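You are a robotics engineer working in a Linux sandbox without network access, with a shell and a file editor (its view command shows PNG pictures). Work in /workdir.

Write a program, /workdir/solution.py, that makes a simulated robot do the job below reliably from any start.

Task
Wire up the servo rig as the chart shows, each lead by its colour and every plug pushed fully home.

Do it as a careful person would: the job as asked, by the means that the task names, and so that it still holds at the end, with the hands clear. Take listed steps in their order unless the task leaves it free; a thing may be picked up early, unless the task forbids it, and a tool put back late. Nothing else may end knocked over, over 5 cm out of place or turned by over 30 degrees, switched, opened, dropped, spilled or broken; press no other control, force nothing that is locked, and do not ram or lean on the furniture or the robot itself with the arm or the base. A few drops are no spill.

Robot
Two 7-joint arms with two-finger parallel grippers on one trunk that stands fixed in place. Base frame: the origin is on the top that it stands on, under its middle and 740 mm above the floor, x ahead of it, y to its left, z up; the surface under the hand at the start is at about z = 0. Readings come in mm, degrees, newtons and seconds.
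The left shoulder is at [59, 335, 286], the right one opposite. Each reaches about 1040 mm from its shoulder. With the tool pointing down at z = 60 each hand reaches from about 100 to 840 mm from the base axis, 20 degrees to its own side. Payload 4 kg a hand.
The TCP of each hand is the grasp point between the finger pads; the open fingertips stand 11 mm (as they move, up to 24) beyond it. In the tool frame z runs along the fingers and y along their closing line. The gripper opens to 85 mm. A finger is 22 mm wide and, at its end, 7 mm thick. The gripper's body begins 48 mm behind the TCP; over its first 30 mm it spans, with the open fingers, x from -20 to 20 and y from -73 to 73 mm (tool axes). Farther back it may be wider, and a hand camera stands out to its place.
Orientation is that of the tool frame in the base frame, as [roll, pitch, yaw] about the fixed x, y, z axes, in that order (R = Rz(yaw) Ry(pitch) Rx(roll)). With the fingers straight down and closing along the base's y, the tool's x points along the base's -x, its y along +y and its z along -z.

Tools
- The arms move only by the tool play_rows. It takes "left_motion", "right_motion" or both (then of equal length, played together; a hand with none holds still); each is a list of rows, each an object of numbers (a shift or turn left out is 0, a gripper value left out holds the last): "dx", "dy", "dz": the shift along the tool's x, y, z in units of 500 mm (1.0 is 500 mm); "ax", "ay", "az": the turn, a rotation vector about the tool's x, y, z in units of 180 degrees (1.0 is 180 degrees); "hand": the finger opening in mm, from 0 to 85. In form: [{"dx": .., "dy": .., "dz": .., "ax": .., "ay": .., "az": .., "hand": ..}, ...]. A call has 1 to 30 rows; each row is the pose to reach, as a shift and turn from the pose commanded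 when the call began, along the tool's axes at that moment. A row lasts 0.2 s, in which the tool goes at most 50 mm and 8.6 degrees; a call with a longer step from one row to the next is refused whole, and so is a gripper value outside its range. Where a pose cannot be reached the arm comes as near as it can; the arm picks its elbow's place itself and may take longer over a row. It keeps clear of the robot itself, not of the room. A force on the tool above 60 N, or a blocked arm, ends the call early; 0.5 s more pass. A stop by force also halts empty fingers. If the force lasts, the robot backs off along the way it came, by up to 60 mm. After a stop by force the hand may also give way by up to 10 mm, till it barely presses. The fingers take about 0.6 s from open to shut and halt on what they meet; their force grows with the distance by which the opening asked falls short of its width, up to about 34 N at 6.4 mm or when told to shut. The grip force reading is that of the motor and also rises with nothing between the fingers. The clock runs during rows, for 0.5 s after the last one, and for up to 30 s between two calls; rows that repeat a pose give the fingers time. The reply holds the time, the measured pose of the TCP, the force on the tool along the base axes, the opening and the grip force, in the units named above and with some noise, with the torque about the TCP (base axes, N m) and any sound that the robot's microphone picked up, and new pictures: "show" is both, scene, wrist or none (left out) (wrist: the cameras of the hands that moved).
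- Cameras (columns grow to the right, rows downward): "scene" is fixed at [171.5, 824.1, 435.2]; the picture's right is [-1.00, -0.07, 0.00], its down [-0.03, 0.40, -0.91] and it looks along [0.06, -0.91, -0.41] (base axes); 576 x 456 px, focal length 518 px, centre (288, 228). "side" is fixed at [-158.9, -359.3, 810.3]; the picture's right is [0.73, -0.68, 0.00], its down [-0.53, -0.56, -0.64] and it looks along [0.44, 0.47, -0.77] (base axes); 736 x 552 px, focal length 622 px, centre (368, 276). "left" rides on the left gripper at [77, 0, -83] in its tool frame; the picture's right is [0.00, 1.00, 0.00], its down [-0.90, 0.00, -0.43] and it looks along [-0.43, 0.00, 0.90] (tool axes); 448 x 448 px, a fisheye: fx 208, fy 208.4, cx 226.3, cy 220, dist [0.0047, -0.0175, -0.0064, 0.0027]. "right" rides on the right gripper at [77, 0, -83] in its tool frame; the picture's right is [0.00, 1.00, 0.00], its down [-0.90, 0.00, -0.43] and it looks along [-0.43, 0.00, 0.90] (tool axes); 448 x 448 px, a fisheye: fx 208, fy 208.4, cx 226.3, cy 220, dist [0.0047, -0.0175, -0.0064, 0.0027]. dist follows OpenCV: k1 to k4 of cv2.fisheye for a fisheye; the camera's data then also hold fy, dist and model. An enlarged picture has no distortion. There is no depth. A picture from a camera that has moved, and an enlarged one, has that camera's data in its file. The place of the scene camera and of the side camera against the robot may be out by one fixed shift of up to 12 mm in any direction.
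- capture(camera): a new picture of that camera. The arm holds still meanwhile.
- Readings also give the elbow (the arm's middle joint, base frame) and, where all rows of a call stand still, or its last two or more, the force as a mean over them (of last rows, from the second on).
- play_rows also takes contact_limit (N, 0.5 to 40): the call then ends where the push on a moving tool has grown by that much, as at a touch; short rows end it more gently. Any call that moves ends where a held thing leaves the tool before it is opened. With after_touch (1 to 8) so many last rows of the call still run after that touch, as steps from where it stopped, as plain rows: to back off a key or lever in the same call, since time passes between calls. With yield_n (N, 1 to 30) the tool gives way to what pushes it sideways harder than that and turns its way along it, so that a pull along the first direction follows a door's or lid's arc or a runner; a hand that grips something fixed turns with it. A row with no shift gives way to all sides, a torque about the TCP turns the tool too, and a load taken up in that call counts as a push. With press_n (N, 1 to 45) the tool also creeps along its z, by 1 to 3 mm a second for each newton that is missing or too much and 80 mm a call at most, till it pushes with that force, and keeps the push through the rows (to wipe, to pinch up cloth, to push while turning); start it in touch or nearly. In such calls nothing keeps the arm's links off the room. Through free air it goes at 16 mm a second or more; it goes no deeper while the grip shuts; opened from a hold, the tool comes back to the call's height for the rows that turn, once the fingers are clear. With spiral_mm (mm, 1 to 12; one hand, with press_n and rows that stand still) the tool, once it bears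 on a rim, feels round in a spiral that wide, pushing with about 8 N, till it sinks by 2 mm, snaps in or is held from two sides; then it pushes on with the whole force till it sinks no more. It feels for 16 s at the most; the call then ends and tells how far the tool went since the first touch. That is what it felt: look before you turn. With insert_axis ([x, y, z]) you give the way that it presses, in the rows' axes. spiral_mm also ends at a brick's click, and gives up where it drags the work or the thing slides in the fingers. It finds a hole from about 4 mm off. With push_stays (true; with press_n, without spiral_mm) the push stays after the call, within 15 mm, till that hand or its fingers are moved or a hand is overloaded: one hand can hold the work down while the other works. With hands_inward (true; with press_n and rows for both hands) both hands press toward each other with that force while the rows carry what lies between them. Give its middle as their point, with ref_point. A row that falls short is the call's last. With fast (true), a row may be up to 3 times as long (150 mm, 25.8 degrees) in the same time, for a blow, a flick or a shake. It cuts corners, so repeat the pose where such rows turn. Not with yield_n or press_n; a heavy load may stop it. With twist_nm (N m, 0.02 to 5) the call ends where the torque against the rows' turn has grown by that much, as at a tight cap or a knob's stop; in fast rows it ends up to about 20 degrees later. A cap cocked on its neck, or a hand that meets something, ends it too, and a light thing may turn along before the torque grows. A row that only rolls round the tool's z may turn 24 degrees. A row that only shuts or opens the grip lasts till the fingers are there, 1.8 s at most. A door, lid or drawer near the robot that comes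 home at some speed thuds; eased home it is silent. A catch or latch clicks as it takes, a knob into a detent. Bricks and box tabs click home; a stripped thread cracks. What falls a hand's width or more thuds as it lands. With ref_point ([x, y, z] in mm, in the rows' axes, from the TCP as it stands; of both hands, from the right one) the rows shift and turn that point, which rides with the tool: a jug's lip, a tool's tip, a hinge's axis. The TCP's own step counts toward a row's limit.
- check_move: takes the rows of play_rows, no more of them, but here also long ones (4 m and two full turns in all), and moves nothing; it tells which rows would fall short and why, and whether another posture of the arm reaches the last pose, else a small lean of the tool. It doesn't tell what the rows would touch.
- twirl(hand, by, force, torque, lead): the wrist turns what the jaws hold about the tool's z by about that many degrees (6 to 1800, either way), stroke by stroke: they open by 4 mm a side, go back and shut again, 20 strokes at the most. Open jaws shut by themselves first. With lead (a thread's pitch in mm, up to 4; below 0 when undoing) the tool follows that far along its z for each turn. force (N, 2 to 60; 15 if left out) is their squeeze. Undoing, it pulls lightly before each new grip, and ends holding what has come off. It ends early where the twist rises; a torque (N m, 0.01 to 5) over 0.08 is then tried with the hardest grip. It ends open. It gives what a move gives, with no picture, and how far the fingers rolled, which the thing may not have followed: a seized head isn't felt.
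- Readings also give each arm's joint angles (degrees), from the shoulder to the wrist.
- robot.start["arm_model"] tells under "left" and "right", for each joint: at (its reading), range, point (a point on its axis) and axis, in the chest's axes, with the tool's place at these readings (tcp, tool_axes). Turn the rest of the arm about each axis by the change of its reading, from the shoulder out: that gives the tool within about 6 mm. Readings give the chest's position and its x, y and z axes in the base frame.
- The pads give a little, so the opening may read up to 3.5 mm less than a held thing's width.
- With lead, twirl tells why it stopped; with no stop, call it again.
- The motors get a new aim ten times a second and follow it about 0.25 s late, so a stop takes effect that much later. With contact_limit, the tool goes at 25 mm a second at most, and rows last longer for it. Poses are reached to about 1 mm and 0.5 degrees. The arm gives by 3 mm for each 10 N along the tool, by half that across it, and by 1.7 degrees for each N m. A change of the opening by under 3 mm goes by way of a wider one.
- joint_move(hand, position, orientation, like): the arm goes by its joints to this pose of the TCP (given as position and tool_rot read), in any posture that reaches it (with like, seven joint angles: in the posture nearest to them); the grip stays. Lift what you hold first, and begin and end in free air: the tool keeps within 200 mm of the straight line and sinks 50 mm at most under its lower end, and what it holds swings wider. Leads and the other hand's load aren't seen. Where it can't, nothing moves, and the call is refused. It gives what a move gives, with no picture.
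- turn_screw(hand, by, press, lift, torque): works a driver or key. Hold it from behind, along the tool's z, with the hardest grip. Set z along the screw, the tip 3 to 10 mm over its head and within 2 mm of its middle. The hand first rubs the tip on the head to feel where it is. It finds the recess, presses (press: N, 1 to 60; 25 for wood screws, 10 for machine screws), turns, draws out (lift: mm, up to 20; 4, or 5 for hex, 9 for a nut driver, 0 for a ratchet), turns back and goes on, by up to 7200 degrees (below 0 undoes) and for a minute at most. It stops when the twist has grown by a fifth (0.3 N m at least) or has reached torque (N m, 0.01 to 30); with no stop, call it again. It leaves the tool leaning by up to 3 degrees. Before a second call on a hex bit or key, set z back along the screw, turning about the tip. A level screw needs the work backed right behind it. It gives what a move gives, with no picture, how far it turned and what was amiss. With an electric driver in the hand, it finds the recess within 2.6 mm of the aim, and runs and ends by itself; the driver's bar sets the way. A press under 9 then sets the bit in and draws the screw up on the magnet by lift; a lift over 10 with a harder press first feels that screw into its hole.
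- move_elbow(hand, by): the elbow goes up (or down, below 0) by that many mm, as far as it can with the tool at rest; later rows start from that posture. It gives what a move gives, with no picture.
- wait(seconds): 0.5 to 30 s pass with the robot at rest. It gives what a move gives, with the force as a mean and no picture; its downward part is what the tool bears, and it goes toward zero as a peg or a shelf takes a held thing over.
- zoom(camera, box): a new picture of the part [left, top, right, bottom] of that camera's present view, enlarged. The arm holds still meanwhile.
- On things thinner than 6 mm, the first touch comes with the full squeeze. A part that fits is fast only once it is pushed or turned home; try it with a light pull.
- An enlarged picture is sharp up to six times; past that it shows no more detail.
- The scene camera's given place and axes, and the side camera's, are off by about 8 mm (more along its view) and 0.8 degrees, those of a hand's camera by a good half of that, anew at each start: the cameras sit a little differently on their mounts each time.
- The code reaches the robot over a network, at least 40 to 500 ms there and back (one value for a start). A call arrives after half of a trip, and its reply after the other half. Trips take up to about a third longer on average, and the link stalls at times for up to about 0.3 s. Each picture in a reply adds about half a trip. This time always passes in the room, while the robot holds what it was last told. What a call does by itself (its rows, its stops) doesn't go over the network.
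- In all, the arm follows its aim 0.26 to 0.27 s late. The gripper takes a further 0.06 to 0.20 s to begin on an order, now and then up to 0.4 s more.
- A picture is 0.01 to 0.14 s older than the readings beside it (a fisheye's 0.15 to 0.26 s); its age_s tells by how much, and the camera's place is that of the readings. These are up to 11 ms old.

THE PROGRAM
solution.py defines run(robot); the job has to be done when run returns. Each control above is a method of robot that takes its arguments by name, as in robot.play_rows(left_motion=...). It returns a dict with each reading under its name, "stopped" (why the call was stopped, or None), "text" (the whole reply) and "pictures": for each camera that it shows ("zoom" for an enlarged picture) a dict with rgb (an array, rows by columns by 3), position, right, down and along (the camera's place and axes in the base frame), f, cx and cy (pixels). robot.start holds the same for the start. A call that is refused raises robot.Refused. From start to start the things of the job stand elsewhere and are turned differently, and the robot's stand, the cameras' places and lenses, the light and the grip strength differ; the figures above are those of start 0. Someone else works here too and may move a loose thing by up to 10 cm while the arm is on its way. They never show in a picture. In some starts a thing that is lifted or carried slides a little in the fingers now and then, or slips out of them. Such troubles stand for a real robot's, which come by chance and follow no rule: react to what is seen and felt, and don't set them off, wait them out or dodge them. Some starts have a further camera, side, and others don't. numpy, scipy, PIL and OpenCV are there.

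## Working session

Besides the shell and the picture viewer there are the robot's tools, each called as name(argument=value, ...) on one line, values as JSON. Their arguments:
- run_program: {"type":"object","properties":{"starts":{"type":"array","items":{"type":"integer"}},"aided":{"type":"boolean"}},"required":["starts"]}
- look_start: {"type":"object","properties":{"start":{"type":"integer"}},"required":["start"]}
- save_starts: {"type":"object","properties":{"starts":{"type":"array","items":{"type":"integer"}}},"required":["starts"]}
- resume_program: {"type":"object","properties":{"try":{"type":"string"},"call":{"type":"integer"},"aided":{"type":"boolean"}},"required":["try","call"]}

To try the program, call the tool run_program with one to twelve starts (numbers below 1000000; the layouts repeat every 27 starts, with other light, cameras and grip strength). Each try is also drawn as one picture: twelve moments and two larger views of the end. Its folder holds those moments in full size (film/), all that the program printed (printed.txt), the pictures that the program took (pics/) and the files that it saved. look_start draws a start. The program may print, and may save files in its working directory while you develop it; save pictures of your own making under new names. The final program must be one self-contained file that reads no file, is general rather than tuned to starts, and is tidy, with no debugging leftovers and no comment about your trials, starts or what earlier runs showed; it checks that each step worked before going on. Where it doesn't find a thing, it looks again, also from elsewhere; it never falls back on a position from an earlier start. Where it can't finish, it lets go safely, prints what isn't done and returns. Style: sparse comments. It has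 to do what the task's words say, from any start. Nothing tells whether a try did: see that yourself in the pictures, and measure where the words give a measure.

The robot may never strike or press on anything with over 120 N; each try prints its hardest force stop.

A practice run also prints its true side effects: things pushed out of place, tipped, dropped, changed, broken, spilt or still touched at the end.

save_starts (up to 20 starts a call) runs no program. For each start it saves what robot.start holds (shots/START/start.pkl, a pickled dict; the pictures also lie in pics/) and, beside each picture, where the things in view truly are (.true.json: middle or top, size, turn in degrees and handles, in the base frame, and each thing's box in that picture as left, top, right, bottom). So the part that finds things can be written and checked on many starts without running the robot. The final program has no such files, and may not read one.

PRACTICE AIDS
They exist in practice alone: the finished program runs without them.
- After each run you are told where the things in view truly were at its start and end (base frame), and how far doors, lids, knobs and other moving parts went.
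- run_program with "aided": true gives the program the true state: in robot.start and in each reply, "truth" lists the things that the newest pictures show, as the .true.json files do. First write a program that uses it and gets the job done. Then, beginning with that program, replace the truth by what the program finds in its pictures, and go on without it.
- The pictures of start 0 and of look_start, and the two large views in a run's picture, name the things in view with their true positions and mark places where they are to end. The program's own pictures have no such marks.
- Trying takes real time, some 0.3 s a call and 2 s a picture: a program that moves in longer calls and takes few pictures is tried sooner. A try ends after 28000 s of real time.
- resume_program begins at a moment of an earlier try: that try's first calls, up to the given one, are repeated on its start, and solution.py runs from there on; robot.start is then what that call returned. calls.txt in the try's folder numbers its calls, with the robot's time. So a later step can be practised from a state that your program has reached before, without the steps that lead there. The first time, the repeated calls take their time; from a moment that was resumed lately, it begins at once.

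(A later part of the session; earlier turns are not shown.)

View /workdir/v/a.png

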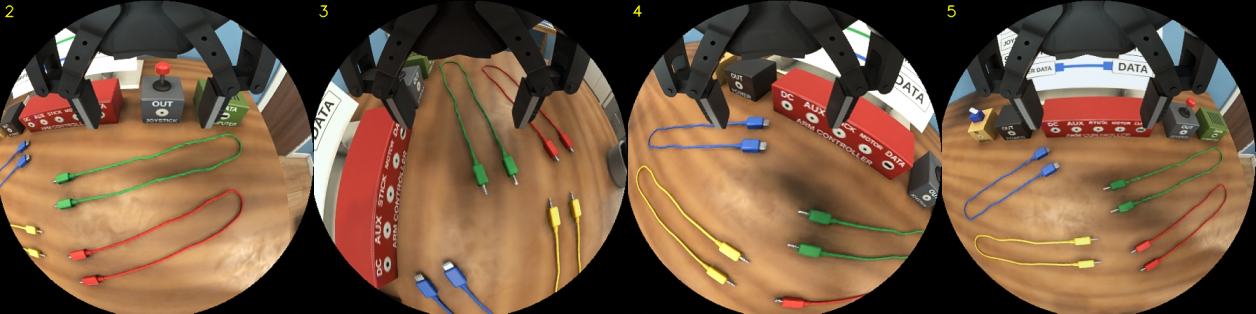

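```bash
cd /workdir && ls && wc -l src/*.py && cat build.sh && cat src/a_head.py src/b_vis.py
```

```text
aided.py
ba.py
ba2.py
base.py
build.sh
col.py
core.py
core_old.py
dbg.py
dev.py
exp.py
exp2.py
exp3.py
exp4.py
exp5.py
fk.py
geo.py
kv.py
lay.py
lg.py
lg.sh
lg2.sh
mont.py
mot.py
ov.py
pics
pv.py
runs
shots
solution.py
src
start0
survey.py
t.py
tc.py
te.py
th.py
ts.py
tv.py
v
x.py
   65 src/a_head.py
  158 src/b_vis.py
   67 src/c_rig.py
  149 src/d_arm.py
  377 src/e_job.py
  816 total
#!/bin/bash
# build.sh [extra run file]; final: build.sh final
cd /workdir
if [ "$1" = final ]; then cat src/*.py > solution.py; else cat src/*.py dev.py $1 > solution.py; fi
python -m pyflakes solution.py 2>/dev/null | grep -v "imported but unused\|redefinition"; python -c "import ast;ast.parse(open('solution.py').read())"; wc -l solution.py
"""Wires up the servo rig with the two hands and their cameras.

The leads start on the wrong halves of the table. The two that belong on the left are lifted
clear and laid aside, the other two are wired up, and then the first two are fetched back.
"""
from collections import namedtuple
from contextlib import suppress

import cv2
import numpy as np
from scipy import ndimage
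from scipy.optimize import least_squares, minimize
from scipy.spatial.transform import Rotation as Rot, Slerp

# The rig: sockets by their offset along the row from the controller's middle.
SOCKETS = {'SERVO': 310, 'POWER': 200, 'DC': 90, 'AUX': 45, 'STICK': 0, 'MOTOR': -45, 'DATA': -90,
           'JOYSTICK': -200, 'COMPUTER': -315}
SOCKET_Z, RING_RADIUS = 30.0, 10.0

# The chart, with each lead's arm, plug width, pin length, hanging length and range of hue.
Lead = namedtuple('Lead', 'device port arm width pin hang hue')
LEADS = {'red': Lead('POWER', 'DC', 'left', 14, 10, 520, (-40, 45)),
         'yellow': Lead('JOYSTICK', 'STICK', 'right', 14, 15, 520, (214, 300)),
         'green': Lead('SERVO', 'MOTOR', 'left', 14, 15, 640, (165, 214)),
         'blue': Lead('COMPUTER', 'DATA', 'right', 18, 10, 520, (105, 150))}
WIRING = [(colour, socket) for colour in ('red', 'green', 'yellow', 'blue')
          for socket in (LEADS[colour].device, LEADS[colour].port)]
BODY, THICK = 26.0, 14.0

# The robot.
SIDE = {'left': 1, 'right': -1}
SHOULDER = np.array([60.0, 330.0, 286.0])
UPPER_ARM, FOREARM, HAND = 421.0, 314.0, 309.5
FINGERTIP, FINGER = 24.4, 7.0
ROW_KEYS = ('dx', 'dy', 'dz', 'ax', 'ay', 'az')


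class Trouble(Exception):
    """A step did not go as intended."""


def wrap(angle):
    return (angle + 180) % 360 - 180


def heading(yaw):
    return np.array([np.cos(np.radians(yaw)), np.sin(np.radians(yaw))])


def direction(vector):
    return np.degrees(np.arctan2(vector[1], vector[0]))


def distance(a, b):
    return np.linalg.norm(np.subtract(a[:2], b[:2]))


def clear_of(base, radius, point):
    """The point, moved outward if it is nearer to the base than the radius."""
    return base + heading(direction(point[:2] - base)) * max(radius, distance(point, base))


def tool(yaw):
    """The upright tool, turned to hold a plug that points along yaw."""
    return Rot.from_euler('yz', [180, yaw], degrees=True)
class View:
    """A hand camera's picture, with the camera's place corrected by the measured mount error."""

    def __init__(self, pic, mount=(0.0,) * 6):
        self.pic, self.rgb = pic, pic['rgb']
        u, _, vt = np.linalg.svd(np.stack([pic['right'], pic['down'], pic['along']], 1))
        self.eye = np.asarray(pic['position'], float) + u @ vt @ mount[:3]
        self.axes = u @ vt @ Rot.from_rotvec(mount[3:], degrees=True).as_matrix()

    def project(self, points):
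        pic = self.pic
        x, y, z = np.moveaxis((np.asarray(points, float) - self.eye) @ self.axes, -1, 0)
        if pic.get('model') == 'fisheye':
            r = np.hypot(x, y) + 1e-9
            t = np.arctan2(r, z)
            s = t * np.polyval([*pic['dist'][::-1], 1.0], t * t) / r
        else:
            s = 1 / np.maximum(z, 1e-3)
        return np.stack([pic['cx'] - 0.5 + pic['f'] * x * s, pic['cy'] - 0.5 + pic.get('fy', pic['f']) * y * s], -1)

    def sample(self, grid):
        uv = np.clip(self.project(grid), -9, 9999).astype(np.float32)
        return cv2.remap(self.rgb, uv[..., 0], uv[..., 1], cv2.INTER_LINEAR)

    def whiteness(self, points):
        u, v = np.moveaxis(self.project(points), -1, 0)
        return ndimage.map_coordinates(self.rgb.min(2).astype(np.float32), [v, u], order=1)


def lattice(origin, down, across, rows, columns):
    i, j = np.mgrid[:rows, :columns][..., None]
    return np.asarray(origin, float) + i * np.asarray(down, float) + j * np.asarray(across, float)


def chroma(rgb):
    level = np.log(rgb.astype(np.float32) + 6)
    return level[..., ::2] - level[..., 1:2]


def tints(rgb, wood):
    """For each lead, how far each pixel departs from the table's colour toward the lead's."""
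    u, v = np.moveaxis(chroma(rgb) - wood, -1, 0)
    hue = (np.degrees(np.arctan2(v, u)) + 50) % 360 - 50
    hue[(hue > 150) & (rgb[..., 0] > 225)] = 250  # overexposed yellow leans to green
    warmth = u + 0.5 * v
    strength = {'red': warmth / 0.2, 'yellow': -warmth / 0.17, 'green': -warmth / 0.28,
                'blue': (v - u) / 1.5 / (wood[0] - wood[1])}
    return {colour: np.where((hue > lead.hue[0]) & (hue <= lead.hue[1]) & (rgb.max(-1) > 20), strength[colour], 0)
            for colour, lead in LEADS.items()}


def block(along, across):
    a, b = (np.linspace(lo, hi, max(2, int((hi - lo) / 1.8) + 1)) for lo, hi in (along, across))
    return np.stack(np.meshgrid(a, b), -1).reshape(-1, 2)


def mirrored(along, across):
    points = block(along, across)
    return np.concatenate([points, points * [1, -1]])


def placed(points, at, yaw):
    """Points given along and across a plug, on the table. Takes arrays of places too."""
    return np.asarray(at, float)[..., None, :] + points @ np.array([heading(yaw), heading(yaw + 90)])


Plug = namedtuple('Plug', 'at yaw score')


class Plan:
    """A picture redrawn as a map of the table, with one layer for each lead."""

    def __init__(self, view, rig, centre, reach, height=THICK / 2):
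        self.eye, self.origin, self.scale = view.eye, np.asarray(centre[:2], float) - reach, max(0.4, reach / 235)
        count = int(2 * reach / self.scale)
        self.grid = lattice([*self.origin, height], [self.scale, 0, 0], [0, self.scale, 0], count, count)
        rgb = view.sample(self.grid)
        self.seen = rig.on_table(self.grid) & ndimage.binary_erosion(rgb.max(-1) > 8, iterations=3)
        self.rgb = cv2.GaussianBlur(rgb, (0, 0), 0.7)
        warm = self.seen & (self.rgb[..., 0] > 1.15 * self.rgb[..., 2])
        if warm.mean() < 0.03:
            raise Trouble('the table is not in view')
        self.wood = np.median(chroma(self.rgb[warm]), 0)
        self.layers = {}
        for colour, tint in tints(self.rgb, self.wood).items():
            tint = (tint * self.seen).astype(np.float32)
            full = np.clip(cv2.dilate(tint, self.disc(5)), 1.6, 3.0)
            self.layers[colour] = np.clip(2.5 * tint / full - 0.75, 0, 1)

    def disc(self, radius):
        return cv2.getStructuringElement(cv2.MORPH_ELLIPSE, (2 * round(radius / self.scale) + 1,) * 2)

    def mask(self, colour):
        return (self.layers[colour] > 0.5).astype(np.uint8)

    def read(self, layer, points):
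        return ndimage.map_coordinates(layer, np.moveaxis((points - self.origin) / self.scale, -1, 0), order=1)

    def likeness(self, colour, at, yaw):
        """How well a plug's outline, swollen by the slant of the view, fits at these places."""
        half = LEADS[colour].width / 2
        slant = (at - self.eye[:2]) @ np.array([heading(yaw), heading(yaw + 90)]).T / self.eye[2]
        swell = 0.4 * THICK * np.abs(slant)[..., None, :]

        def mean(*parts):
            points = np.concatenate(parts)
            points = points + swell * np.clip(points / [BODY / 2, half], -1, 1)
            return self.read(self.layers[colour], placed(points, at, yaw)).mean(-1)
        body = mean(block((-12.5, 12.5), (1 - half, half - 1)))
        tail = mean(block((-30, -16), (-1, 1)))
        around = mean(mirrored((-13, 13), (half + 1, half + 4)), mirrored((-22, -15), (5, half)))
        ahead = mean(block((14.5, 22), (1 - half, half - 1)))
        return body + 0.3 * tail - 0.5 * around - 0.5 * ahead - 0.3

    def plugs(self, colour, least):
        depth = cv2.distanceTransform(self.mask(colour), cv2.DIST_L2, 5) * self.scale
        skip = max(1, round(1.4 / self.scale))
        depth, seeds = depth[::skip, ::skip].ravel(), self.grid[::skip, ::skip, :2].reshape(-1, 2)
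        seeds = seeds[np.argsort(-depth)[:min(1000, (depth > 3.5).sum())]]
        yaws = np.arange(-180, 180, 12.0)
        scores = np.stack([self.likeness(colour, seeds, yaw) for yaw in yaws], 1)
        found = []
        while scores.max(initial=0) > least - 0.2:
            i, k = np.unravel_index(scores.argmax(), scores.shape)
            start = np.r_[seeds[i], yaws[k]]
            fit = minimize(lambda p: -self.likeness(colour, p[:2], p[2]), start, method='Nelder-Mead',
                           options={'initial_simplex': start + np.diag([2, 2, 8, 0])[:, :3], 'xatol': 0.1})
            if -fit.fun > least and all(distance(plug.at, fit.x) > 12 for plug in found):
                found.append(Plug(fit.x[:2], wrap(fit.x[2]), -fit.fun))
            own = placed(block((-20, 8), (0, 0)), fit.x[:2], fit.x[2])
            scores[np.linalg.norm(seeds[:, None] - np.r_[own, seeds[i:i + 1]], axis=2).min(1) < 9] = 0
        return sorted(found, key=lambda plug: -plug.score)

    def pieces(self, colour, other):
        """Into how many pieces a lead falls where it meets the other: more if it lies underneath."""
        _, labels, stats, _ = cv2.connectedComponentsWithStats(self.mask(colour))
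        met = np.unique(labels[cv2.dilate(self.mask(other), self.disc(3)) > 0])
        return int((stats[met[met > 0], cv2.CC_STAT_AREA] * self.scale ** 2 > 25).sum())

    def room(self, colour, plug, back):
        """The width that other plugs leave free to the left and right of a plug, this far behind its middle."""
        bulk = sum(cv2.morphologyEx(self.mask(c), cv2.MORPH_OPEN, self.disc(4.5)) for c in LEADS)
        gaps = np.arange(5, 22, 0.5)

        def free(side):
            strip = lattice([0, side * (LEADS[colour].width / 2 + gaps[0])], [0, side * 0.5], [1, 0], len(gaps), 25)
            taken = self.read(bulk, placed(strip - [back + 12, 0], plug.at, plug.yaw)).sum(1) > 1
            return gaps[taken].min(initial=gaps[-1])
        return np.array([free(1), free(-1)])

    def standout(self, colour, hole):
        """How far a plug's rear shoulders lie behind their place when it is home; None if there is no plug."""
        half, gaps = LEADS[colour].width / 2, np.arange(-5, 16, 0.25)
        rears = hole[:2] - np.outer(gaps + BODY + 3.5, [1, 0])
        body, behind = (self.read(self.layers[colour], placed(mirrored(span, (half - 2.5, half - 1.5)), rears, 0)).mean(-1)
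                        for span in ((0.3, 11), (-6, -0.3)))
        best = (body - behind).argmax()
        return gaps[best] if body[best] > 0.6 and body[best] - behind[best] > 0.3 else None
```

```bash
cd /workdir && cat src/c_rig.py src/d_arm.py
```

```text
class Rig(namedtuple('Rig', 'front middle')):
    """The row of boxes: the x of their fronts and the y of the controller's middle."""

    def socket(self, name):
        return np.array([self.front, self.middle + SOCKETS[name], SOCKET_Z])

    def rings(self):
        return np.array([self.socket(name) for name in SOCKETS])

    def on_table(self, points):
        x, y = points[..., 0], points[..., 1] - self.middle
        return (x > -110) & (x < np.where(y > 520, 600, self.front - 4)) & (y > -448) & (y < 1140)


def spokes(count):
    angle = np.linspace(0, 2 * np.pi, count, endpoint=False)
    return np.stack([0 * angle, np.cos(angle), np.sin(angle)], 1)


def match_row(view, guess, span):
    """Where the row of white socket rings seems to be in one picture."""
    shifts = lattice([-span, -span, 0], [3, 0, 0], [0, 3, 0], 2 * span // 3, 2 * span // 3).reshape(-1, 3)
    centres = (shifts[:, None] + guess.rings())[:, :, None]
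    contrast = view.whiteness(centres + 6.5 * spokes(8)) - view.whiteness(centres + 14 * spokes(8))
    score = np.clip(np.percentile(contrast, 25, axis=-1), 0, 60).mean(-1)
    return Rig(*(guess + shifts[score.argmax(), :2]))


def fit_ring(view, centre):
    """The middle of a socket's ring from its rim, or None if the rim is not plain to see."""
    rays, radii = spokes(48), np.arange(7, 14, 0.1)
    _, c, s = rays.T
    basis = np.stack([1 + 0 * c, c, s, c * c - s * s, c * s], 1)
    for _ in range(3):
        profile = view.whiteness(centre + rays[:, None] * radii[:, None])
        rim = radii[ndimage.gaussian_filter1d(profile, 5, axis=1, order=1).argmin(1)]
        fit = least_squares(lambda p: basis @ p - rim, [RING_RADIUS, 0, 0, 0, 0], loss='cauchy', f_scale=0.3)
        centre = centre + [0, *fit.x[1:3]]
    return centre if fit.fun.std() < 0.45 and abs(fit.x[0] - RING_RADIUS) < 1.5 else None


def sight_rings(view, rig):
    """The rings that a picture shows, as their numbers and their pixels."""
    rings = [fit_ring(view, centre) for centre in rig.rings()]
    numbers = [k for k, ring in enumerate(rings) if ring is not None]
    return numbers, view.project(np.reshape([rings[k] for k in numbers], (-1, 3)))


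def fit_rig(sightings, guess):
    """The rig's place and both cameras' mount errors that best explain the rings seen."""
    def unpack(x):
        return Rig(*(guess + x[:2])), dict(zip(SIDE, x[2:].reshape(2, 6)))

    def misfit(x):
        rig, mounts = unpack(x)
        misses = [(View(pic, mounts[name]).project(rig.rings()[numbers]) - pixels).ravel()
                  for name, pic, numbers, pixels in sightings]
        return np.concatenate(misses + [mount / [50, 50, 50, 5, 5, 5] for mount in mounts.values()])
    for name in SIDE:
        if len({k for seer, _, numbers, _ in sightings if seer == name for k in numbers}) < 6:
            raise Trouble(f'the {name} camera saw too few sockets')
    fit = least_squares(misfit, np.zeros(14), loss='soft_l1', f_scale=0.2)
    if np.median(np.abs(fit.fun)) > 0.6:
        raise Trouble('the pictures of the sockets do not agree')
    return unpack(fit.x)


def needed_lean(radius, height):
    """The least outward lean of the tool, in radians, at which elbow and wrist stay in range."""
    lean = np.radians(np.arange(-40, 100, 0.25))
    out, up = radius - HAND * np.sin(lean), height + HAND * np.cos(lean) - SHOULDER[2]
    span = np.hypot(out, up)
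    corner = np.arccos(np.clip((FOREARM ** 2 + span ** 2 - UPPER_ARM ** 2) / (2 * FOREARM * span), -1, 1))
    wrist = np.degrees(np.pi - lean - np.arctan2(out, up) - corner)
    excess = np.maximum(span - 700, 0) + np.maximum(250 - span, 0) + 5 * np.maximum(wrist - 105, 0)
    return lean[(excess + np.abs(lean)).argmin()]


class Link:
    """Passes calls to the robot and keeps the newest readings and the sounds heard."""

    def __init__(self, robot):
        self.robot, self.state, self.heard = robot, robot.start, ''

    def call(self, control, **arguments):
        try:
            reply = getattr(self.robot, control)(**arguments)
        except self.robot.Refused as refusal:
            raise Trouble(f'{control} was refused: {refusal}') from None
        self.state = {**self.state, **reply}
        self.heard += ' ' + str(reply.get('heard', ''))
        return reply


class Arm:
    """An arm with its gripper and camera. A pose is (x, y, z, yaw)."""

    def __init__(self, link, name):
        self.link, self.name, self.side = link, name, SIDE[name]
        self.base = SHOULDER[:2] * [1, self.side]
        self.mount, self.lag, self.yaw, self.holding = np.zeros(6), 0.0, 0.0, False
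        self.first = link.state['pictures'][name], self.position, self.turn

    def read(self, what):
        return np.array(self.link.state[f'{self.name}_{what}'], float)

    @property
    def position(self):
        return self.read('position')

    @property
    def turn(self):
        return Rot.from_euler('xyz', self.read('tool_rot'), degrees=True)

    def bearing(self, point):
        return direction(point[:2] - self.base)

    def lean(self, point):
        return needed_lean(distance(point, self.base), point[2])

    def posture(self, pose):
        return Rot.from_rotvec(np.r_[heading(self.bearing(pose) - 90), 0] * self.lean(pose)) * tool(pose[3])

    def unwound(self, pose, last):
        """The pose with its yaw on a turn that the wrist can reach, as near as may be to the last yaw."""
        yaws = last + wrap(pose[3] - last) + np.array([0, -360, 360, -720, 720])
        twists = self.side * (yaws - self.bearing(pose))
        return np.r_[pose[:3], yaws[(twists > -25) & (twists < 360)][0]]

    def play(self, rows, **options):
        stopped = self.link.call('play_rows', **{f'{self.name}_motion': rows}, **options)['stopped']
        if self.holding and self.read('opening') < 9:
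            self.holding = False
            raise Trouble('the plug has slipped from the fingers')
        return stopped

    def follow(self, points, turns, hand=None, rest=0, **options):
        """Rows count from the commanded pose, which the measured one lags by a little."""
        back = self.turn.inv()
        steps = np.c_[back.apply(points - self.position - self.lag) / 500, (back * turns).as_rotvec() / np.pi]
        rows = [dict(zip(ROW_KEYS, step), **({} if hand is None else {'hand': float(hand)})) for step in steps.tolist()]
        self.lag = 0.0
        stopped = self.play(rows + rows[-1:] * rest, **options)
        if not stopped:
            self.lag = np.clip(0.6 * (points[-1] - self.position), -4, 4)
        return stopped

    def feel(self, point, turn, step, limit, rest=0):
        """Goes straight to the point or until it meets something; tells whether it did."""
        count = int(np.clip(np.ceil(np.linalg.norm(point - self.position) / step), 1, 28))
        points = np.linspace(self.position, point, count + 1)[1:]
        return bool(self.follow(points, Rot.concatenate([turn] * count), rest=rest, contact_limit=limit))

    def route(self, poses):
        """A fine path through the poses that keeps off the arm's own base."""
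        path, end = [], np.r_[self.position, self.yaw]
        for mark in poses:
            start, end = end, self.unwound(np.array(mark, float), end[3])
            least = min(245, distance(start, self.base), distance(end, self.base))
            for pose in np.linspace(start, end, 60):
                pose[:2], bearing = clear_of(self.base, least, pose), self.bearing(pose)
                pose[3] = bearing + self.side * np.clip(self.side * (pose[3] - bearing), -30, 365)
                path.append(pose)

    def travel(self, *poses, step=40.0, gentle=False, hand=None, rest=0):
        """Moves through the poses; gently, every call eases in and out so that a hanging lead stays calm."""
        path = self.route(poses)
        turns = Rot.concatenate([self.turn] + [self.posture(pose) for pose in path[1:]])
        effort = np.maximum(np.linalg.norm(np.diff(path[:, :3], axis=0), axis=1) / step,
                            np.degrees((turns[:-1].inv() * turns[1:]).magnitude()) / 7)
        effort = np.r_[0, np.cumsum(effort + 1e-6)]
        rows = effort[-1] * (np.pi / 2 if gentle else 1)
        calls = int(np.ceil(rows / (29 if gentle else 25)))
        count = max(int(np.ceil(rows / calls)), 14 if gentle else 1)
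        share = np.arange(1, count + 1) / count
        if gentle:
            share = (1 - np.cos(np.pi * share)) / 2
        for k in range(calls):
            when = (k + share) / calls * effort[-1]
            way = np.stack([np.interp(when, effort, column) for column in path.T], 1)
            aims = Slerp(effort, turns)(np.minimum(when, effort[-1]))
            try:
                self.follow(way[:, :3], aims, hand, rest if k == calls - 1 else 0)
            finally:
                self.yaw = way[(aims.inv() * self.turn).magnitude().argmin(), 3]
            if np.linalg.norm(self.position - way[-1, :3]) > 12 or (aims[-1].inv() * self.turn).magnitude() > 0.15:
                raise Trouble(f'the {self.name} arm stopped short')

    def grip(self, opening):
        self.holding = False
        self.play([{'hand': float(opening)}])
        return self.read('opening')

    def stow(self):
        """Goes to a pose beside the work, in a posture from which all of the table is in reach."""
        if self.side * self.position[1] < 300:
            self.travel([290, self.side * 330, 220, self.side * 45])
        self.link.call('joint_move', hand=self.name, position=[230, self.side * 600, 140],
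                       orientation=[180, 0, 180 + self.side * 75], like=[-58, 18, 0, 127, 0, 35, 163])
        self.lag, self.yaw = 0.0, self.side * 75

    def look(self):
        return View(self.link.call('capture', camera=self.name)['pictures'][self.name], self.mount)

    def zoom(self, point, reach):
        pic, position, turn = self.first
        around = np.r_[point[:2], THICK / 2] + reach * np.roll(spokes(8), -1, 1)
        pixels = View(pic, self.mount).project((turn * self.turn.inv()).apply(around - self.position) + position)
        size = len(pic['rgb'])
        half = int(np.clip(np.ptp(pixels, axis=0).max() / 2, 36, 130))
        u, v = np.clip((pixels.min(0) + pixels.max(0)) / 2, half, size - half).astype(int).tolist()
        reply = self.link.call('zoom', camera=self.name, box=[u - half, v - half, u + half, v + half])
        return View(reply['pictures']['zoom'], self.mount)
```

```bash
cd /workdir && cat src/e_job.py
```

```text
Hold = namedtuple('Hold', 'nose drop square')


class Job:
    def __init__(self, robot):
        self.link = Link(robot)
        self.arms = {name: Arm(self.link, name) for name in SIDE}
        self.rig, self.arm, self.aside = None, None, np.zeros(4)
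        self.wired, self.expected = set(), {}

    def use(self, name):
        """Only one arm is out at a time."""
        if self.arm not in (None, self.arms[name]):
            self.arm.stow()
        self.arm = self.arms[name]
        return self.arm

    def prepare(self):
        for self.arm in self.arms.values():
            x, y, z = self.arm.position
            self.arm.travel([min(x, 330), y, max(z, 260), 0], [300, self.arm.side * 330, 260, self.arm.side * 20])
            self.arm.stow()
        return True

    # Looking

    def calibrate(self):
        """Finds the rig, and how the hand cameras sit, from the socket rings seen by both."""
        self.use('right').travel(self.aside + [290, 0, 190, 0], hand=85, rest=1)
        guess, sightings = match_row(self.arm.look(), Rig(430, 0), 150), []
        for name in ('right', 'left'):
            arm = self.use(name)
            for back, across, height, yaw in [(100, 190, 130, 0), (100, 60, 110, 90), (90, -40, 110, -35), (110, 0, 190, 0)]:
                post = [guess.front - back, guess.middle + arm.side * across, height, arm.side * yaw]
                arm.travel(self.aside + post, hand=85, rest=1)
                view = arm.look()
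                sightings.append((name, view.pic, *sight_rings(view, match_row(view, guess, 18))))
        self.rig, mounts = fit_rig(sightings, guess)
        for name, mount in mounts.items():
            self.arms[name].mount = mount
        return True

    def posts(self, name, near):
        """Poses from which an arm overlooks the table, the one nearest to the point first."""
        side = SIDE[name]
        posts = [[self.rig.front - 110, self.rig.middle + side * y, 190, 0] for y in (-130, 60, 250)]
        if name == 'left':
            posts += [[270, 540, 210, 90], [200, 700, 230, 90], [180, 900, 200, 90]]
        return sorted(posts, key=lambda post: distance(post[:2] - 50 * heading(post[3]), near))

    def survey(self, post):
        self.arm.travel(self.aside + post, hand=50, rest=1)
        view = self.arm.look()
        return Plan(view, self.rig, view.eye, 340)

    def close_up(self, point, reach, height=THICK / 2):
        return Plan(self.arm.zoom(point, reach), self.rig, point, reach, height)

    def loose(self, plan, colour, least, centre, reach):
        return [plug for plug in plan.plugs(colour, least) if distance(plug.at, centre) < reach
                and all(distance(plug.at, self.rig.socket(socket)) > 28 for socket in self.wired)]

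    def find(self, colour):
        """The loose plugs of a lead, from the first post that shows any."""
        lead, doubtful = LEADS[colour], []
        missing = len({lead.device, lead.port} - self.wired)
        for name in sorted(SIDE, key=lead.arm.__ne__):
            for post in self.posts(name, self.expected[colour]):
                self.use(name)
                found, tiles = [], []
                for guess in self.loose(self.survey(post), colour, 0.45, post, 380)[:5]:
                    if len(found) < missing and all(distance(guess.at, tile) > 45 for tile in tiles):
                        tiles.append(guess.at)
                        for plug in self.loose(self.close_up(guess.at, 85), colour, 0.5, guess.at, 55):
                            if all(distance(plug.at, other.at) > 12 for other in found):
                                (found if plug.score > 0.72 else doubtful).append(plug)
                if found:
                    return found
        if not doubtful:
            raise Trouble(f'no loose {colour} plug is to be seen')
        return [max(doubtful, key=lambda plug: plug.score)]

    def upper_first(self, pair):
        """Two leads in the order in which they can be lifted off each other."""
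        arm = self.use(LEADS[pair[0]].arm)
        plan = self.survey([self.rig.front - 110, self.rig.middle - arm.side * 150, 190, 0])
        near = [cv2.dilate(plan.mask(colour), plan.disc(5)) > 0 for colour in pair]
        spots, votes = plan.grid[near[0] & near[1]], 0
        for _ in range(3):
            if len(spots):
                spot = min(spots, key=lambda point: distance(point, plan.eye))
                tile = self.close_up(spot, 70)
                votes += tile.pieces(*pair) - tile.pieces(*pair[::-1])
                spots = spots[np.linalg.norm(spots - spot, axis=1) > 55]
        return pair[::-1] if votes > 0 else pair

    # Handling plugs

    def take(self, colour, rank):
        """Picks up the loose plug of a lead that ranks first."""
        plug = min(self.find(colour), key=rank)
        self.expected[colour] = plug.at
        own = self.arms[LEADS[colour].arm]
        if distance(plug.at, own.base) > 780:
            self.use(next(name for name in SIDE if name != own.name))
            self.grasp(colour, plug)
            self.lay(colour, [self.rig.front - 120, self.rig.middle])
            raise Trouble(f'the {colour} plug had to be handed over')
        self.use(own.name)
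        return self.grasp(colour, plug)

    def hover(self, colour, plug):
        """Looks at a plug from straight behind it until it lies where it is thought to."""
        for _ in range(3):
            self.arm.travel([*plug.at, 120, plug.yaw], hand=LEADS[colour].width + 14, rest=1)
            plan, last = self.close_up(plug.at, 70), plug
            plug = max(self.loose(plan, colour, 0.5, last.at, 40), default=None,
                       key=lambda seen: seen.score - distance(seen.at, last.at) / 60)
            if plug is None:
                break
            if distance(plug.at, last.at) < 10 and abs(wrap(plug.yaw - last.yaw)) < 15:
                return plan, plug
        raise Trouble(f'the {colour} plug is not where it was')

    def grasp(self, colour, plug):
        arm, width, (front, middle) = self.arm, LEADS[colour].width, self.rig
        plan, plug = self.hover(colour, plug)
        ahead, left = heading(plug.yaw), heading(plug.yaw + 90)
        if abs(plug.at[1] - middle) < 420 and plug.at[0] + np.abs(ahead) @ [14, width / 2 + 42] > front:
            self.nudge(colour, [min(plug.at[0] + 28, front - 14), plug.at[1]], 0, [-60, 0])
        for back in (4, 10, 17):
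            room = plan.room(colour, plug, back)
            away = 30 * left * (1 if room[0] > room[1] else -1)
            if room.min() >= FINGER + 2:
                break
        else:
            self.nudge(colour, plug.at, plug.yaw, away)
        gaps = (room - FINGER) / 2
        at = plug.at - back * ahead + left * (gaps[0] - gaps[1]) / 2
        arm.travel([*at, 55, plug.yaw], hand=width + gaps.sum(), rest=1)
        turn = arm.posture(np.r_[at, FINGERTIP, plug.yaw])
        if arm.feel(np.r_[at, 32], turn, 5, 6):
            arm.travel([*at, 60, plug.yaw])
            self.nudge(colour, plug.at, plug.yaw, away)
        # Lightly held, the plug slides up the pads until it lies flat on the table.
        arm.grip(width - 2)
        arm.feel(np.r_[at, 18.5], turn, 0.8, 25, rest=1)
        opening = arm.grip(0)
        if not 11 < opening < width + 2:
            raise Trouble(f'the fingers closed on {opening:.0f} mm and not on the {colour} plug')
        arm.holding = True
        drop = arm.position[2] - THICK / 2
        arm.travel([*at, 50, plug.yaw])
        if opening < width - 2:
            self.roll_over(colour)
        return Hold(BODY / 2 + back, drop, back < 15 and drop < 23 and abs(arm.lean(np.r_[at, FINGERTIP])) < 0.03)

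    def nudge(self, colour, at, yaw, shift):
        """Slides a plug out of a tight spot with the closed fingertips."""
        arm = self.arm
        arm.travel([*at, 120, yaw], hand=0, rest=2)
        arm.travel([*at, 55, yaw])
        if arm.feel(np.r_[at, 20], arm.turn, 2, 3):
            way = arm.position + np.outer(np.clip(np.arange(-5, 15) / 14, 0, 1), [*shift, 0])
            arm.follow(way, Rot.concatenate([arm.turn] * len(way)), press_n=5)
        arm.travel([*arm.position[:2], 120, yaw])
        self.expected[colour] = arm.position[:2]
        raise Trouble(f'there was no room to grip the {colour} plug')

    def roll_over(self, colour):
        """Lays down a flat plug that was on its edge, first bending its cable so that it stays on its face."""
        arm = self.arm
        spot = np.array([self.rig.front - 120, self.rig.middle - 150, 50])
        top = spot + [-80, 0, 250]
        arm.travel([*top, 0], step=25)
        bends = np.interp(np.arange(30), [-1, 8, 20, 29], [0, 60, 60, 0])
        arm.follow(np.tile(top, (30, 1)), Rot.from_euler('y', bends[:, None], degrees=True) * tool(0))
        arm.travel([*spot, 0], step=20)
        rolls = np.linspace(-4, -45, 11)
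        arm.follow(np.linspace(spot, spot - [0, 0, 16], 11), Rot.from_euler('x', rolls[:, None], degrees=True) * tool(0))
        arm.grip(34)
        arm.travel([*spot[:2], 130, 0])
        self.expected[colour] = spot
        raise Trouble(f'the {colour} plug lay on its edge')

    def carry(self, goal):
        """Carries a plug above the other leads, well in front of the arm's base."""
        arm = self.arm
        start = arm.position[:2]
        marks = [np.r_[min(goal[0], self.rig.front - 70), goal[1], 110, 0]]
        if start[1] > 520 > goal[1]:
            marks.insert(0, np.r_[self.rig.front - 70, 520, 170, 60])
        height = np.clip(distance(start, goal) / 2, 80, 170)
        arm.travel(np.r_[start + 0.3 * (marks[0][:2] - start), height, arm.yaw], *marks, np.r_[goal, 0], step=25)

    def put_down(self, colour):
        arm = self.arm
        at = arm.position[:2]
        arm.feel(np.r_[at, FINGERTIP], arm.turn, 4, 5)
        arm.grip(LEADS[colour].width + 14)
        self.expected[colour] = at
        arm.travel([*at, 120, arm.yaw])

    def lay(self, colour, spot):
        self.carry([*spot, 45])
        self.put_down(colour)

    # Moving whole leads

    def lane(self, colour):
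        """A U-shaped track on the free end of the table."""
        bearing = {'red': 95, 'green': 72}[colour]
        leg, yaw = (LEADS[colour].hang - 130) / 2, bearing + 25
        shape = np.array([[0, -90], [-leg, -90], [-leg - 32, -77], [-leg - 45, -45], [-leg - 32, -13], [-leg, 0], [0, 0]])
        return np.c_[placed(shape, SHOULDER[:2] + 570 * heading(bearing), yaw), yaw + np.array([180, 180, 135, 90, 45, 0, 0])]

    def bay(self, colour, landing):
        """A U-shaped track in front of the rig that ends at the lead's device."""
        front, middle = self.rig
        first, last = middle + landing, middle + SOCKETS[LEADS[colour].device]
        track = np.array([[front - 125, first, -180], [front - 200, first, -170], [front - 225, first - 35, -90],
                          [front - 170, last + 10, -30], [front - 70, last, 0]])
        track[:, :2] = [clear_of(self.arms['right'].base, 245, pose) for pose in track]
        return track

    def shift(self, colour, track):
        """Lifts a lead clear by one plug and lays it down again along the track."""
        self.take(colour, lambda plug: plug.at[0])
        arm, hang, front = self.arm, LEADS[colour].hang, self.rig.front
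        high, yaw = hang + 100, arm.yaw
        peel, above = (np.minimum(arm.position[:2] - back * heading(yaw), [front - 70, np.inf]) for back in (130, 30))
        for other in self.arms.values():
            peel, above = (clear_of(other.base, 210, point) for point in (peel, above))
        arm.travel([*peel, 280, yaw], [*above, high - 170, yaw], gentle=True)
        arm.travel([*above, high, yaw], gentle=True, step=15)
        if above[1] < 550 < track[0, 1]:
            arm.travel([front - 110, max(150, above[1]), high, 110], [front - 110, 550, high, 180], gentle=True)
        for height in (high, hang - 10):
            arm.travel(np.insert(track[0], 2, height), gentle=True)
        run = np.r_[0, np.cumsum(np.linalg.norm(np.diff(track[:, :2], axis=0), axis=1))]
        arm.travel(*np.insert(track, 2, np.interp(run, [0, run[-1]], [hang - 10, 45]), axis=1), step=25)
        self.put_down(colour)
        if track[0, 1] > 550:
            arm.stow()

    # Plugging in

    def snapped(self, mark):
        sounds = self.link.heard[mark:]
        return sounds.rfind('snap') > sounds.rfind('pop')

    def push(self, goal):
        """Pushes the held plug home, feeling for the hole if need be; tells whether it snapped in."""
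        arm, mark = self.arm, len(self.link.heard)
        arm.feel(goal + [14, 0, 0], tool(0), 2, 20)
        if not self.snapped(mark):
            arm.play([{}] * 5, press_n=20, spiral_mm=4, insert_axis=[-1, 0, 0])
            arm.feel(np.r_[goal[0] + 14, arm.position[1:]], arm.turn, 2, 20)
        return self.snapped(mark)

    def let_go(self, colour):
        arm = self.arm
        arm.grip(LEADS[colour].width + 14)
        x, y, z = arm.position
        arm.travel([x - 3, y, z + 40, 0], [self.rig.front - 70, y, 140, 0])

    def plug_in(self, colour, socket):
        if socket in self.wired:
            return
        lead, hole = LEADS[colour], self.rig.socket(socket)
        hold = self.take(colour, lambda plug: distance(plug.at, hole))
        arm = self.arm
        if hold.square:
            goal = hole + [-hold.nose, 0, hold.drop]
            self.carry(goal - [lead.pin + 26, 0, 0])
            for gap in (15, 5):
                arm.travel([*(goal - [lead.pin + gap, 0, 0]), 0], step=2.5)
            if self.push(goal):
                self.wired.add(socket)
                self.let_go(colour)
                return
            arm.feel(arm.position - [lead.pin + 15, 0, 0], arm.turn, 3, 35)
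        self.lay(colour, hole[:2] - [85, 0])
        raise Trouble(f'the {colour} plug did not go into {socket}')

    def inspect(self, colour, socket):
        """Looks whether a socket holds its plug, and pushes home one that stands out."""
        arm, hole = self.use(LEADS[colour].arm), self.rig.socket(socket)
        for shift in (0, 15):
            arm.travel([hole[0] - 30, hole[1] + shift, 140, 0], hand=LEADS[colour].width + 14, rest=1)
            gap = self.close_up(hole - [20, 0, 0], 60, SOCKET_Z).standout(colour, hole)
            if gap is not None and gap < 2:
                self.wired.add(socket)
                return True
        self.wired.discard(socket)
        if gap is None:
            return False
        goal = hole + [-BODY / 2 - 4, 0, FINGERTIP - THICK / 2]
        arm.travel([goal[0] - gap, goal[1], 85, 0], rest=1)
        if not arm.feel(goal - [gap, 0, 0], tool(0), 4, 6):
            if arm.grip(0) < 11:
                self.let_go(colour)
                return False
            arm.feel(goal + [14, 0, 0], tool(0), 2, 25)
        self.let_go(colour)
        raise Trouble(f'the {colour} plug stood out of {socket}')

    # The whole job

    def recover(self):
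        """Gets the hand empty and clear after a step has gone wrong."""
        arm = self.arm
        with suppress(Trouble):
            if arm.holding:
                spot = np.minimum(arm.position[:2], [self.rig.front - 70, np.inf])
                for other in self.arms.values():
                    spot = clear_of(other.base, 245, spot)
                arm.travel([*spot, max(arm.position[2], 60), arm.yaw], [*spot, 60, arm.yaw], step=25)
                arm.feel(np.r_[spot, FINGERTIP], arm.turn, 4, 5)
        with suppress(Trouble):
            arm.grip(max(arm.read('opening'), 30))
            arm.travel([*arm.position[:2], max(arm.position[2], 130), arm.yaw])

    def attempt(self, step, *arguments, tries=8):
        """Repeats a step until it works, each time looking from a slightly different place."""
        for k in range(tries):
            self.aside = np.r_[25 * min(k, 1) * heading(137 * k), 0, 0]
            try:
                return step(*arguments)
            except Trouble as trouble:
                self.recover()
                if k == tries - 1:
                    print(f'Gave up a step: {trouble}.')

    def wire(self):
        for colour, lead in LEADS.items():
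            self.expected[colour] = [250, self.rig.middle - 100 * SIDE[lead.arm]]
        left, right = ('green', 'red'), ('blue', 'yellow')
        for colour in self.attempt(self.upper_first, left) or left:
            self.attempt(self.shift, colour, self.lane(colour))
        for colour, landing in zip(self.attempt(self.upper_first, right) or right, (-130, -40)):
            self.attempt(self.shift, colour, self.bay(colour, landing))
            self.attempt(self.plug_in, colour, LEADS[colour].device)
        for colour in right:
            self.expected[colour] = [self.rig.front - 100, self.rig.middle - 90]
            self.attempt(self.plug_in, colour, LEADS[colour].port)
        for colour in left:
            for socket in (LEADS[colour].device, LEADS[colour].port):
                self.attempt(self.plug_in, colour, socket)

    def open_sockets(self):
        return [(colour, socket) for colour, socket in WIRING if not self.attempt(self.inspect, colour, socket, tries=3)]

    def work(self):
        """Does the job and returns the connections that are still missing."""
        if not (self.attempt(self.prepare, tries=3) and self.attempt(self.calibrate, tries=4)):
            return WIRING
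        self.wire()
        missing = self.open_sockets()
        for _ in range(2):
            if missing:
                for colour, socket in missing:
                    self.attempt(self.plug_in, colour, socket)
                missing = self.open_sockets()
        return missing


def run(robot):
    job = Job(robot)
    missing = job.work()
    job.attempt(job.arm.stow, tries=2)
    for colour, socket in missing:
        print(f'Not done: the {colour} plug is not home in {socket}.')
    if not missing:
        print('All eight plugs are home.')
```

```bash
cd /workdir && cat dev.py lg.sh th.py tc.py && ./lg.sh '027_*' | head -120
```

```text
# ---- development only ----
import pickle, functools, time, traceback
np.set_printoptions(precision=1, suppress=True, linewidth=220)
_n, _calls, _truth = [0], [0], [None]
def log(*a):
    with open('log.txt', 'a') as f: print(*a, file=f)
_call = Link.call
def _logged(self, control, **kw):
    _calls[0] += 1
    try: r = _call(self, control, **kw)
    except Trouble as t:
        log(f'  #{_calls[0]} REFUSED', t); raise
    name = kw.get('hand') or kw.get('camera') or ('left' if 'left_motion' in kw else 'right')
    s = self.state
    if control in ('capture', 'zoom'):
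        if name not in SIDE: return r
        _n[0] += 1; pic = r['pictures'][name if control == 'capture' else 'zoom']
        job = _job[0]
        pickle.dump(dict(pic=pic, arm=name, mount=job.arms[name].mount, rig=tuple(job.rig) if job.rig else None, truth=r.get('truth'), box=kw.get('box'),
                         state={k: v for k, v in s.items() if k not in ('pictures', 'arm_model', 'truth')}), open(f'k{_n[0]:03d}.pkl', 'wb'))
        log(f'  #{_calls[0]} [k{_n[0]:03d}]', name, control, kw.get('box', ''), r.get('heard', ''), ' '.join(
            f"{t['name'][0]}{[round(x) for x in t['centre']]}/{wrap(t['yaw'] + 90):.0f},{t['tilt']}" for t in r.get('truth') or [] if 'plug' in t['name']))
    else:
        g = lambda w: np.array(s[f'{name}_{w}'])
        log(f'  #{_calls[0]} {s["clock"]:.0f}s {name[0]}', control if control != 'play_rows' else len(kw[name + '_motion']), g('position'), g('tool_rot').round(), 'F', g('ft_force').round(), 'o', g('opening'), g('grip_force'),
            'J', g('joint angles').round().astype(int), 'HEARD ' + r['heard'] if r.get('heard') else '', 'STOP ' + r['stopped'][:110] if r['stopped'] else '')
    return r
Link.call = _logged
def _short(v):
    if isinstance(v, Arm): return v.name
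    if isinstance(v, Plug): return f'P({v.at[0]:.1f},{v.at[1]:.1f}/{v.yaw:.0f} {v.score:.2f})'
    if isinstance(v, (list, tuple)) and not isinstance(v, Rig): return '[' + ' '.join(map(_short, v[:6])) + ']'
    if isinstance(v, (Plan, View)) or callable(v): return type(v).__name__
    if isinstance(v, float): return f'{v:.2f}'
    return str(v)[:80].replace('\n', '')
def _trace(cls, name, enter=True):
    f = getattr(cls, name)
    @functools.wraps(f)
    def g(self, *a, **k):
        if enter: log('>', name, *map(_short, a))
        try: r = f(self, *a, **k)
        except Trouble as t:
            if not hasattr(t, 'logged'): log('!! TROUBLE in', name, t); t.logged = True
            raise
        if r is not None: log('<', name, *([] if enter else map(_short, a)), '=', _short(r))
        return r
    setattr(cls, name, g)
_job = [None]
_init = Job.__init__
def _new(self, robot):
    _job[0] = self; _init(self, robot)
Job.__init__ = _new
for _name, _f in list(vars(Job).items()):
    if callable(_f) and not _name.startswith('_') and _name not in ('posts', 'lane', 'bay', 'close_up', 'use', 'missing', 'snapped', 'survey', 'attempt', 'work', 'loose', 'wire'): _trace(Job, _name)
for _name in ('plugs', 'pieces', 'room', 'standout'):
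    if hasattr(Plan, _name): _trace(Plan, _name, False)
def resumed(robot, run, name, wired=()):
    import glob
    K = [pickle.load(open(f, 'rb')) for f in sorted(glob.glob(f'/workdir/runs/{run}/k*.pkl'))]
    class R: pass
    r = R(); r.start = dict(robot.start); r.Refused = robot.Refused
    firsts = {n: next(k for k in K if k['arm'] == n and k['box'] is None) for n in SIDE}
    r.start['pictures'] = {n: firsts[n]['pic'] for n in SIDE}
    job = Job(r); job.link.robot = robot
    for n, a in job.arms.items():
        s = firsts[n]['state']
        a.first = firsts[n]['pic'], np.array(s[n + '_position']), Rot.from_euler('xyz', s[n + '_tool_rot'], degrees=True)
        a.mount = [k for k in K if k['arm'] == n][-1]['mount']
        a.yaw = a.unwound(np.r_[a.position, direction(a.turn.apply([-1, 0, 0]))], a.bearing(a.position) + a.side * (179 - a.read('joint angles')[6]))[3]
    job.rig = Rig(*K[-1]['rig']); job.arm = job.arms[name]; job.wired = set(wired)
    job.expected = {c: [250, 0] for c in LEADS}
    return job
def true_plug(job, colour, tag=''):
    a = job.arm; r = job.link.robot.capture(camera=a.name)
    t = min([t for t in r['truth'] if colour + ' plug' in t['name']], key=lambda t: np.linalg.norm(t['centre'] - a.position))
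    log('TRUE', tag, 'tilt', t['tilt'], 'yaw', round(wrap(t['yaw'] + 90)), 'at', np.array(t['centre']), 'in hand', a.turn.inv().apply(t['centre'] - a.position), 'tcp', a.position, 'F', a.read('ft_force'), a.read('opening'), a.read('grip_force'))
    return t
_grasp = Job.grasp
def _g(self, colour, plug):
    h = _grasp(self, colour, plug)
    if self.link.state.get('truth'):
        try: true_plug(self, colour, 'held')
        except ValueError: pass
    return h
Job.grasp = _g
#!/bin/bash
# lg.sh run-pattern : troubles of a run
for d in $(ls -d /workdir/runs/*$1); do echo -n "$(basename $d): "; grep "^!!\|^> shift\|^> plug_in\|REFUSED\|HEARD\|^< push = False\|^> nudge\|^> roll\|STOP.*held from two\|STOP.*60 N" $d/log.txt | sed 's/.*held from two.*/spiral/' | grep -v "HEARD snap \(STOP\|$\)" | sed 's/ \[[^]]*\] F .*HEARD/ HEARD/; s/ STOP.*//; s/\[\[.*//; s/^> plug_in [a-z]* /+/; s/^> shift /~/;s/TROUBLE in //' | cut -c1-100 | awk '/^[+~]/{h=$0;next}{printf "%s %s | ", h, $0; h=""}'; echo; done
import sys,re,glob
for d in sorted(glob.glob('runs/*'+sys.argv[1])):
    L=open(d+'/log.txt').read().split('\n'); out=[]; cur=None
    for i,l in enumerate(L):
        if l.startswith('> plug_in'): cur=[l.split()[-1]]; out.append(cur)
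        elif l.startswith('> shift'): cur=None
        elif cur is not None and l.startswith('TRUE held'):
            m=re.search(r'tilt (\d+).*in hand \[(.*?)\]',l); cur.append(f"t{m[1]} {' '.join(m[2].split())}")
        elif cur is not None and l.startswith('< push'): cur.append(l[9])
    print(d[5:], ' | '.join(' '.join(c) for c in out))
exec(open('/workdir/tv.py').read())
for d in sorted(glob.glob('runs/027_*')):
    K=[pickle.load(open(f'{d}/k{n:03d}.pkl','rb')) for n in range(1,10)]
    guess=match_row(View(K[0]['pic']),Rig(430,0),150); S=[]
    for k in K[1:]:
        v=View(k['pic']); S.append((k['arm'],k['pic'],*sight_rings(v,match_row(v,guess,18))))
    try: r=fit_rig(S,guess)[0]
    except Trouble as t: r=t
    print(d[9:],np.array(guess),[''.join(map(str,s[2])) for s in S],r)
027_start2704: ~red  > nudge red [169.  -17.4] 94.96 [-29.9  -2.6] |  !! nudge there was no room to grip the red plug | +JOYSTICK > nudge yellow [ 379.8 -156.9] -8.40 [ -4.4 -29.7] |  !! nudge there was no room to grip the yellow plug | +JOYSTICK > nudge yellow [ 374.5 -169.3] -14.67 [ -7.6 -29. ] |  !! nudge there was no room to grip the yellow plug | +DATA > roll_over blue |  !! roll_over the blue plug lay on its edge | +DATA > roll_over blue |  !! roll_over the blue plug lay on its edge | +SERVO spiral |  < push = False |  !! plug_in the green plug did not go into SERVO | +MOTOR spiral | +POWER spiral | 
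027_start2736: +JOYSTICK spiral | 
027_start2755: ~blue  > nudge blue [297. 147.] -70.72 [-28.3  -9.9] |  !! nudge there was no room to grip the blue plug | +STICK spiral | +MOTOR spiral |  < push = False |  !! plug_in the green plug did not go into MOTOR | +MOTOR spiral |  < push = False |  !! plug_in the green plug did not go into MOTOR | +MOTOR !! grasp the fingers closed on 19 mm and not on the green plug | 
027_start2783:  !! calibrate the left camera saw too few sockets |    #25 REFUSED play_rows was refused: 85.4 is not a number from 0 to 85 | +COMPUTER spiral | +JOYSTICK > nudge yellow [ 377.8 -159. ] -12.72 [ -6.6 -29.3] |  !! nudge there was no room to grip the yellow plug | 
027_start2814: 
027_start2842: +JOYSTICK spiral | +SERVO spiral |  < push = False |  !! plug_in the green plug did not go into SERVO | +MOTOR spiral | 
027_start2875: +JOYSTICK spiral | 
027_start2905: +JOYSTICK spiral | +SERVO spiral |  < push = False |  !! plug_in the green plug did not go into SERVO | 
027_start2933:  !! calibrate the right camera saw too few sockets |    #25 REFUSED play_rows was refused: 85.1 is not a number from 0 to 85 | +COMPUTER spiral |  < push = False |  !! plug_in the blue plug did not go into COMPUTER | +SERVO spiral |  < push = False |  !! plug_in the green plug did not go into SERVO | 
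027_start2962: +MOTOR spiral | 
027_start2990: +SERVO spiral |  < push = False |  !! plug_in the green plug did not go into SERVO | 
027_start3018: 
```

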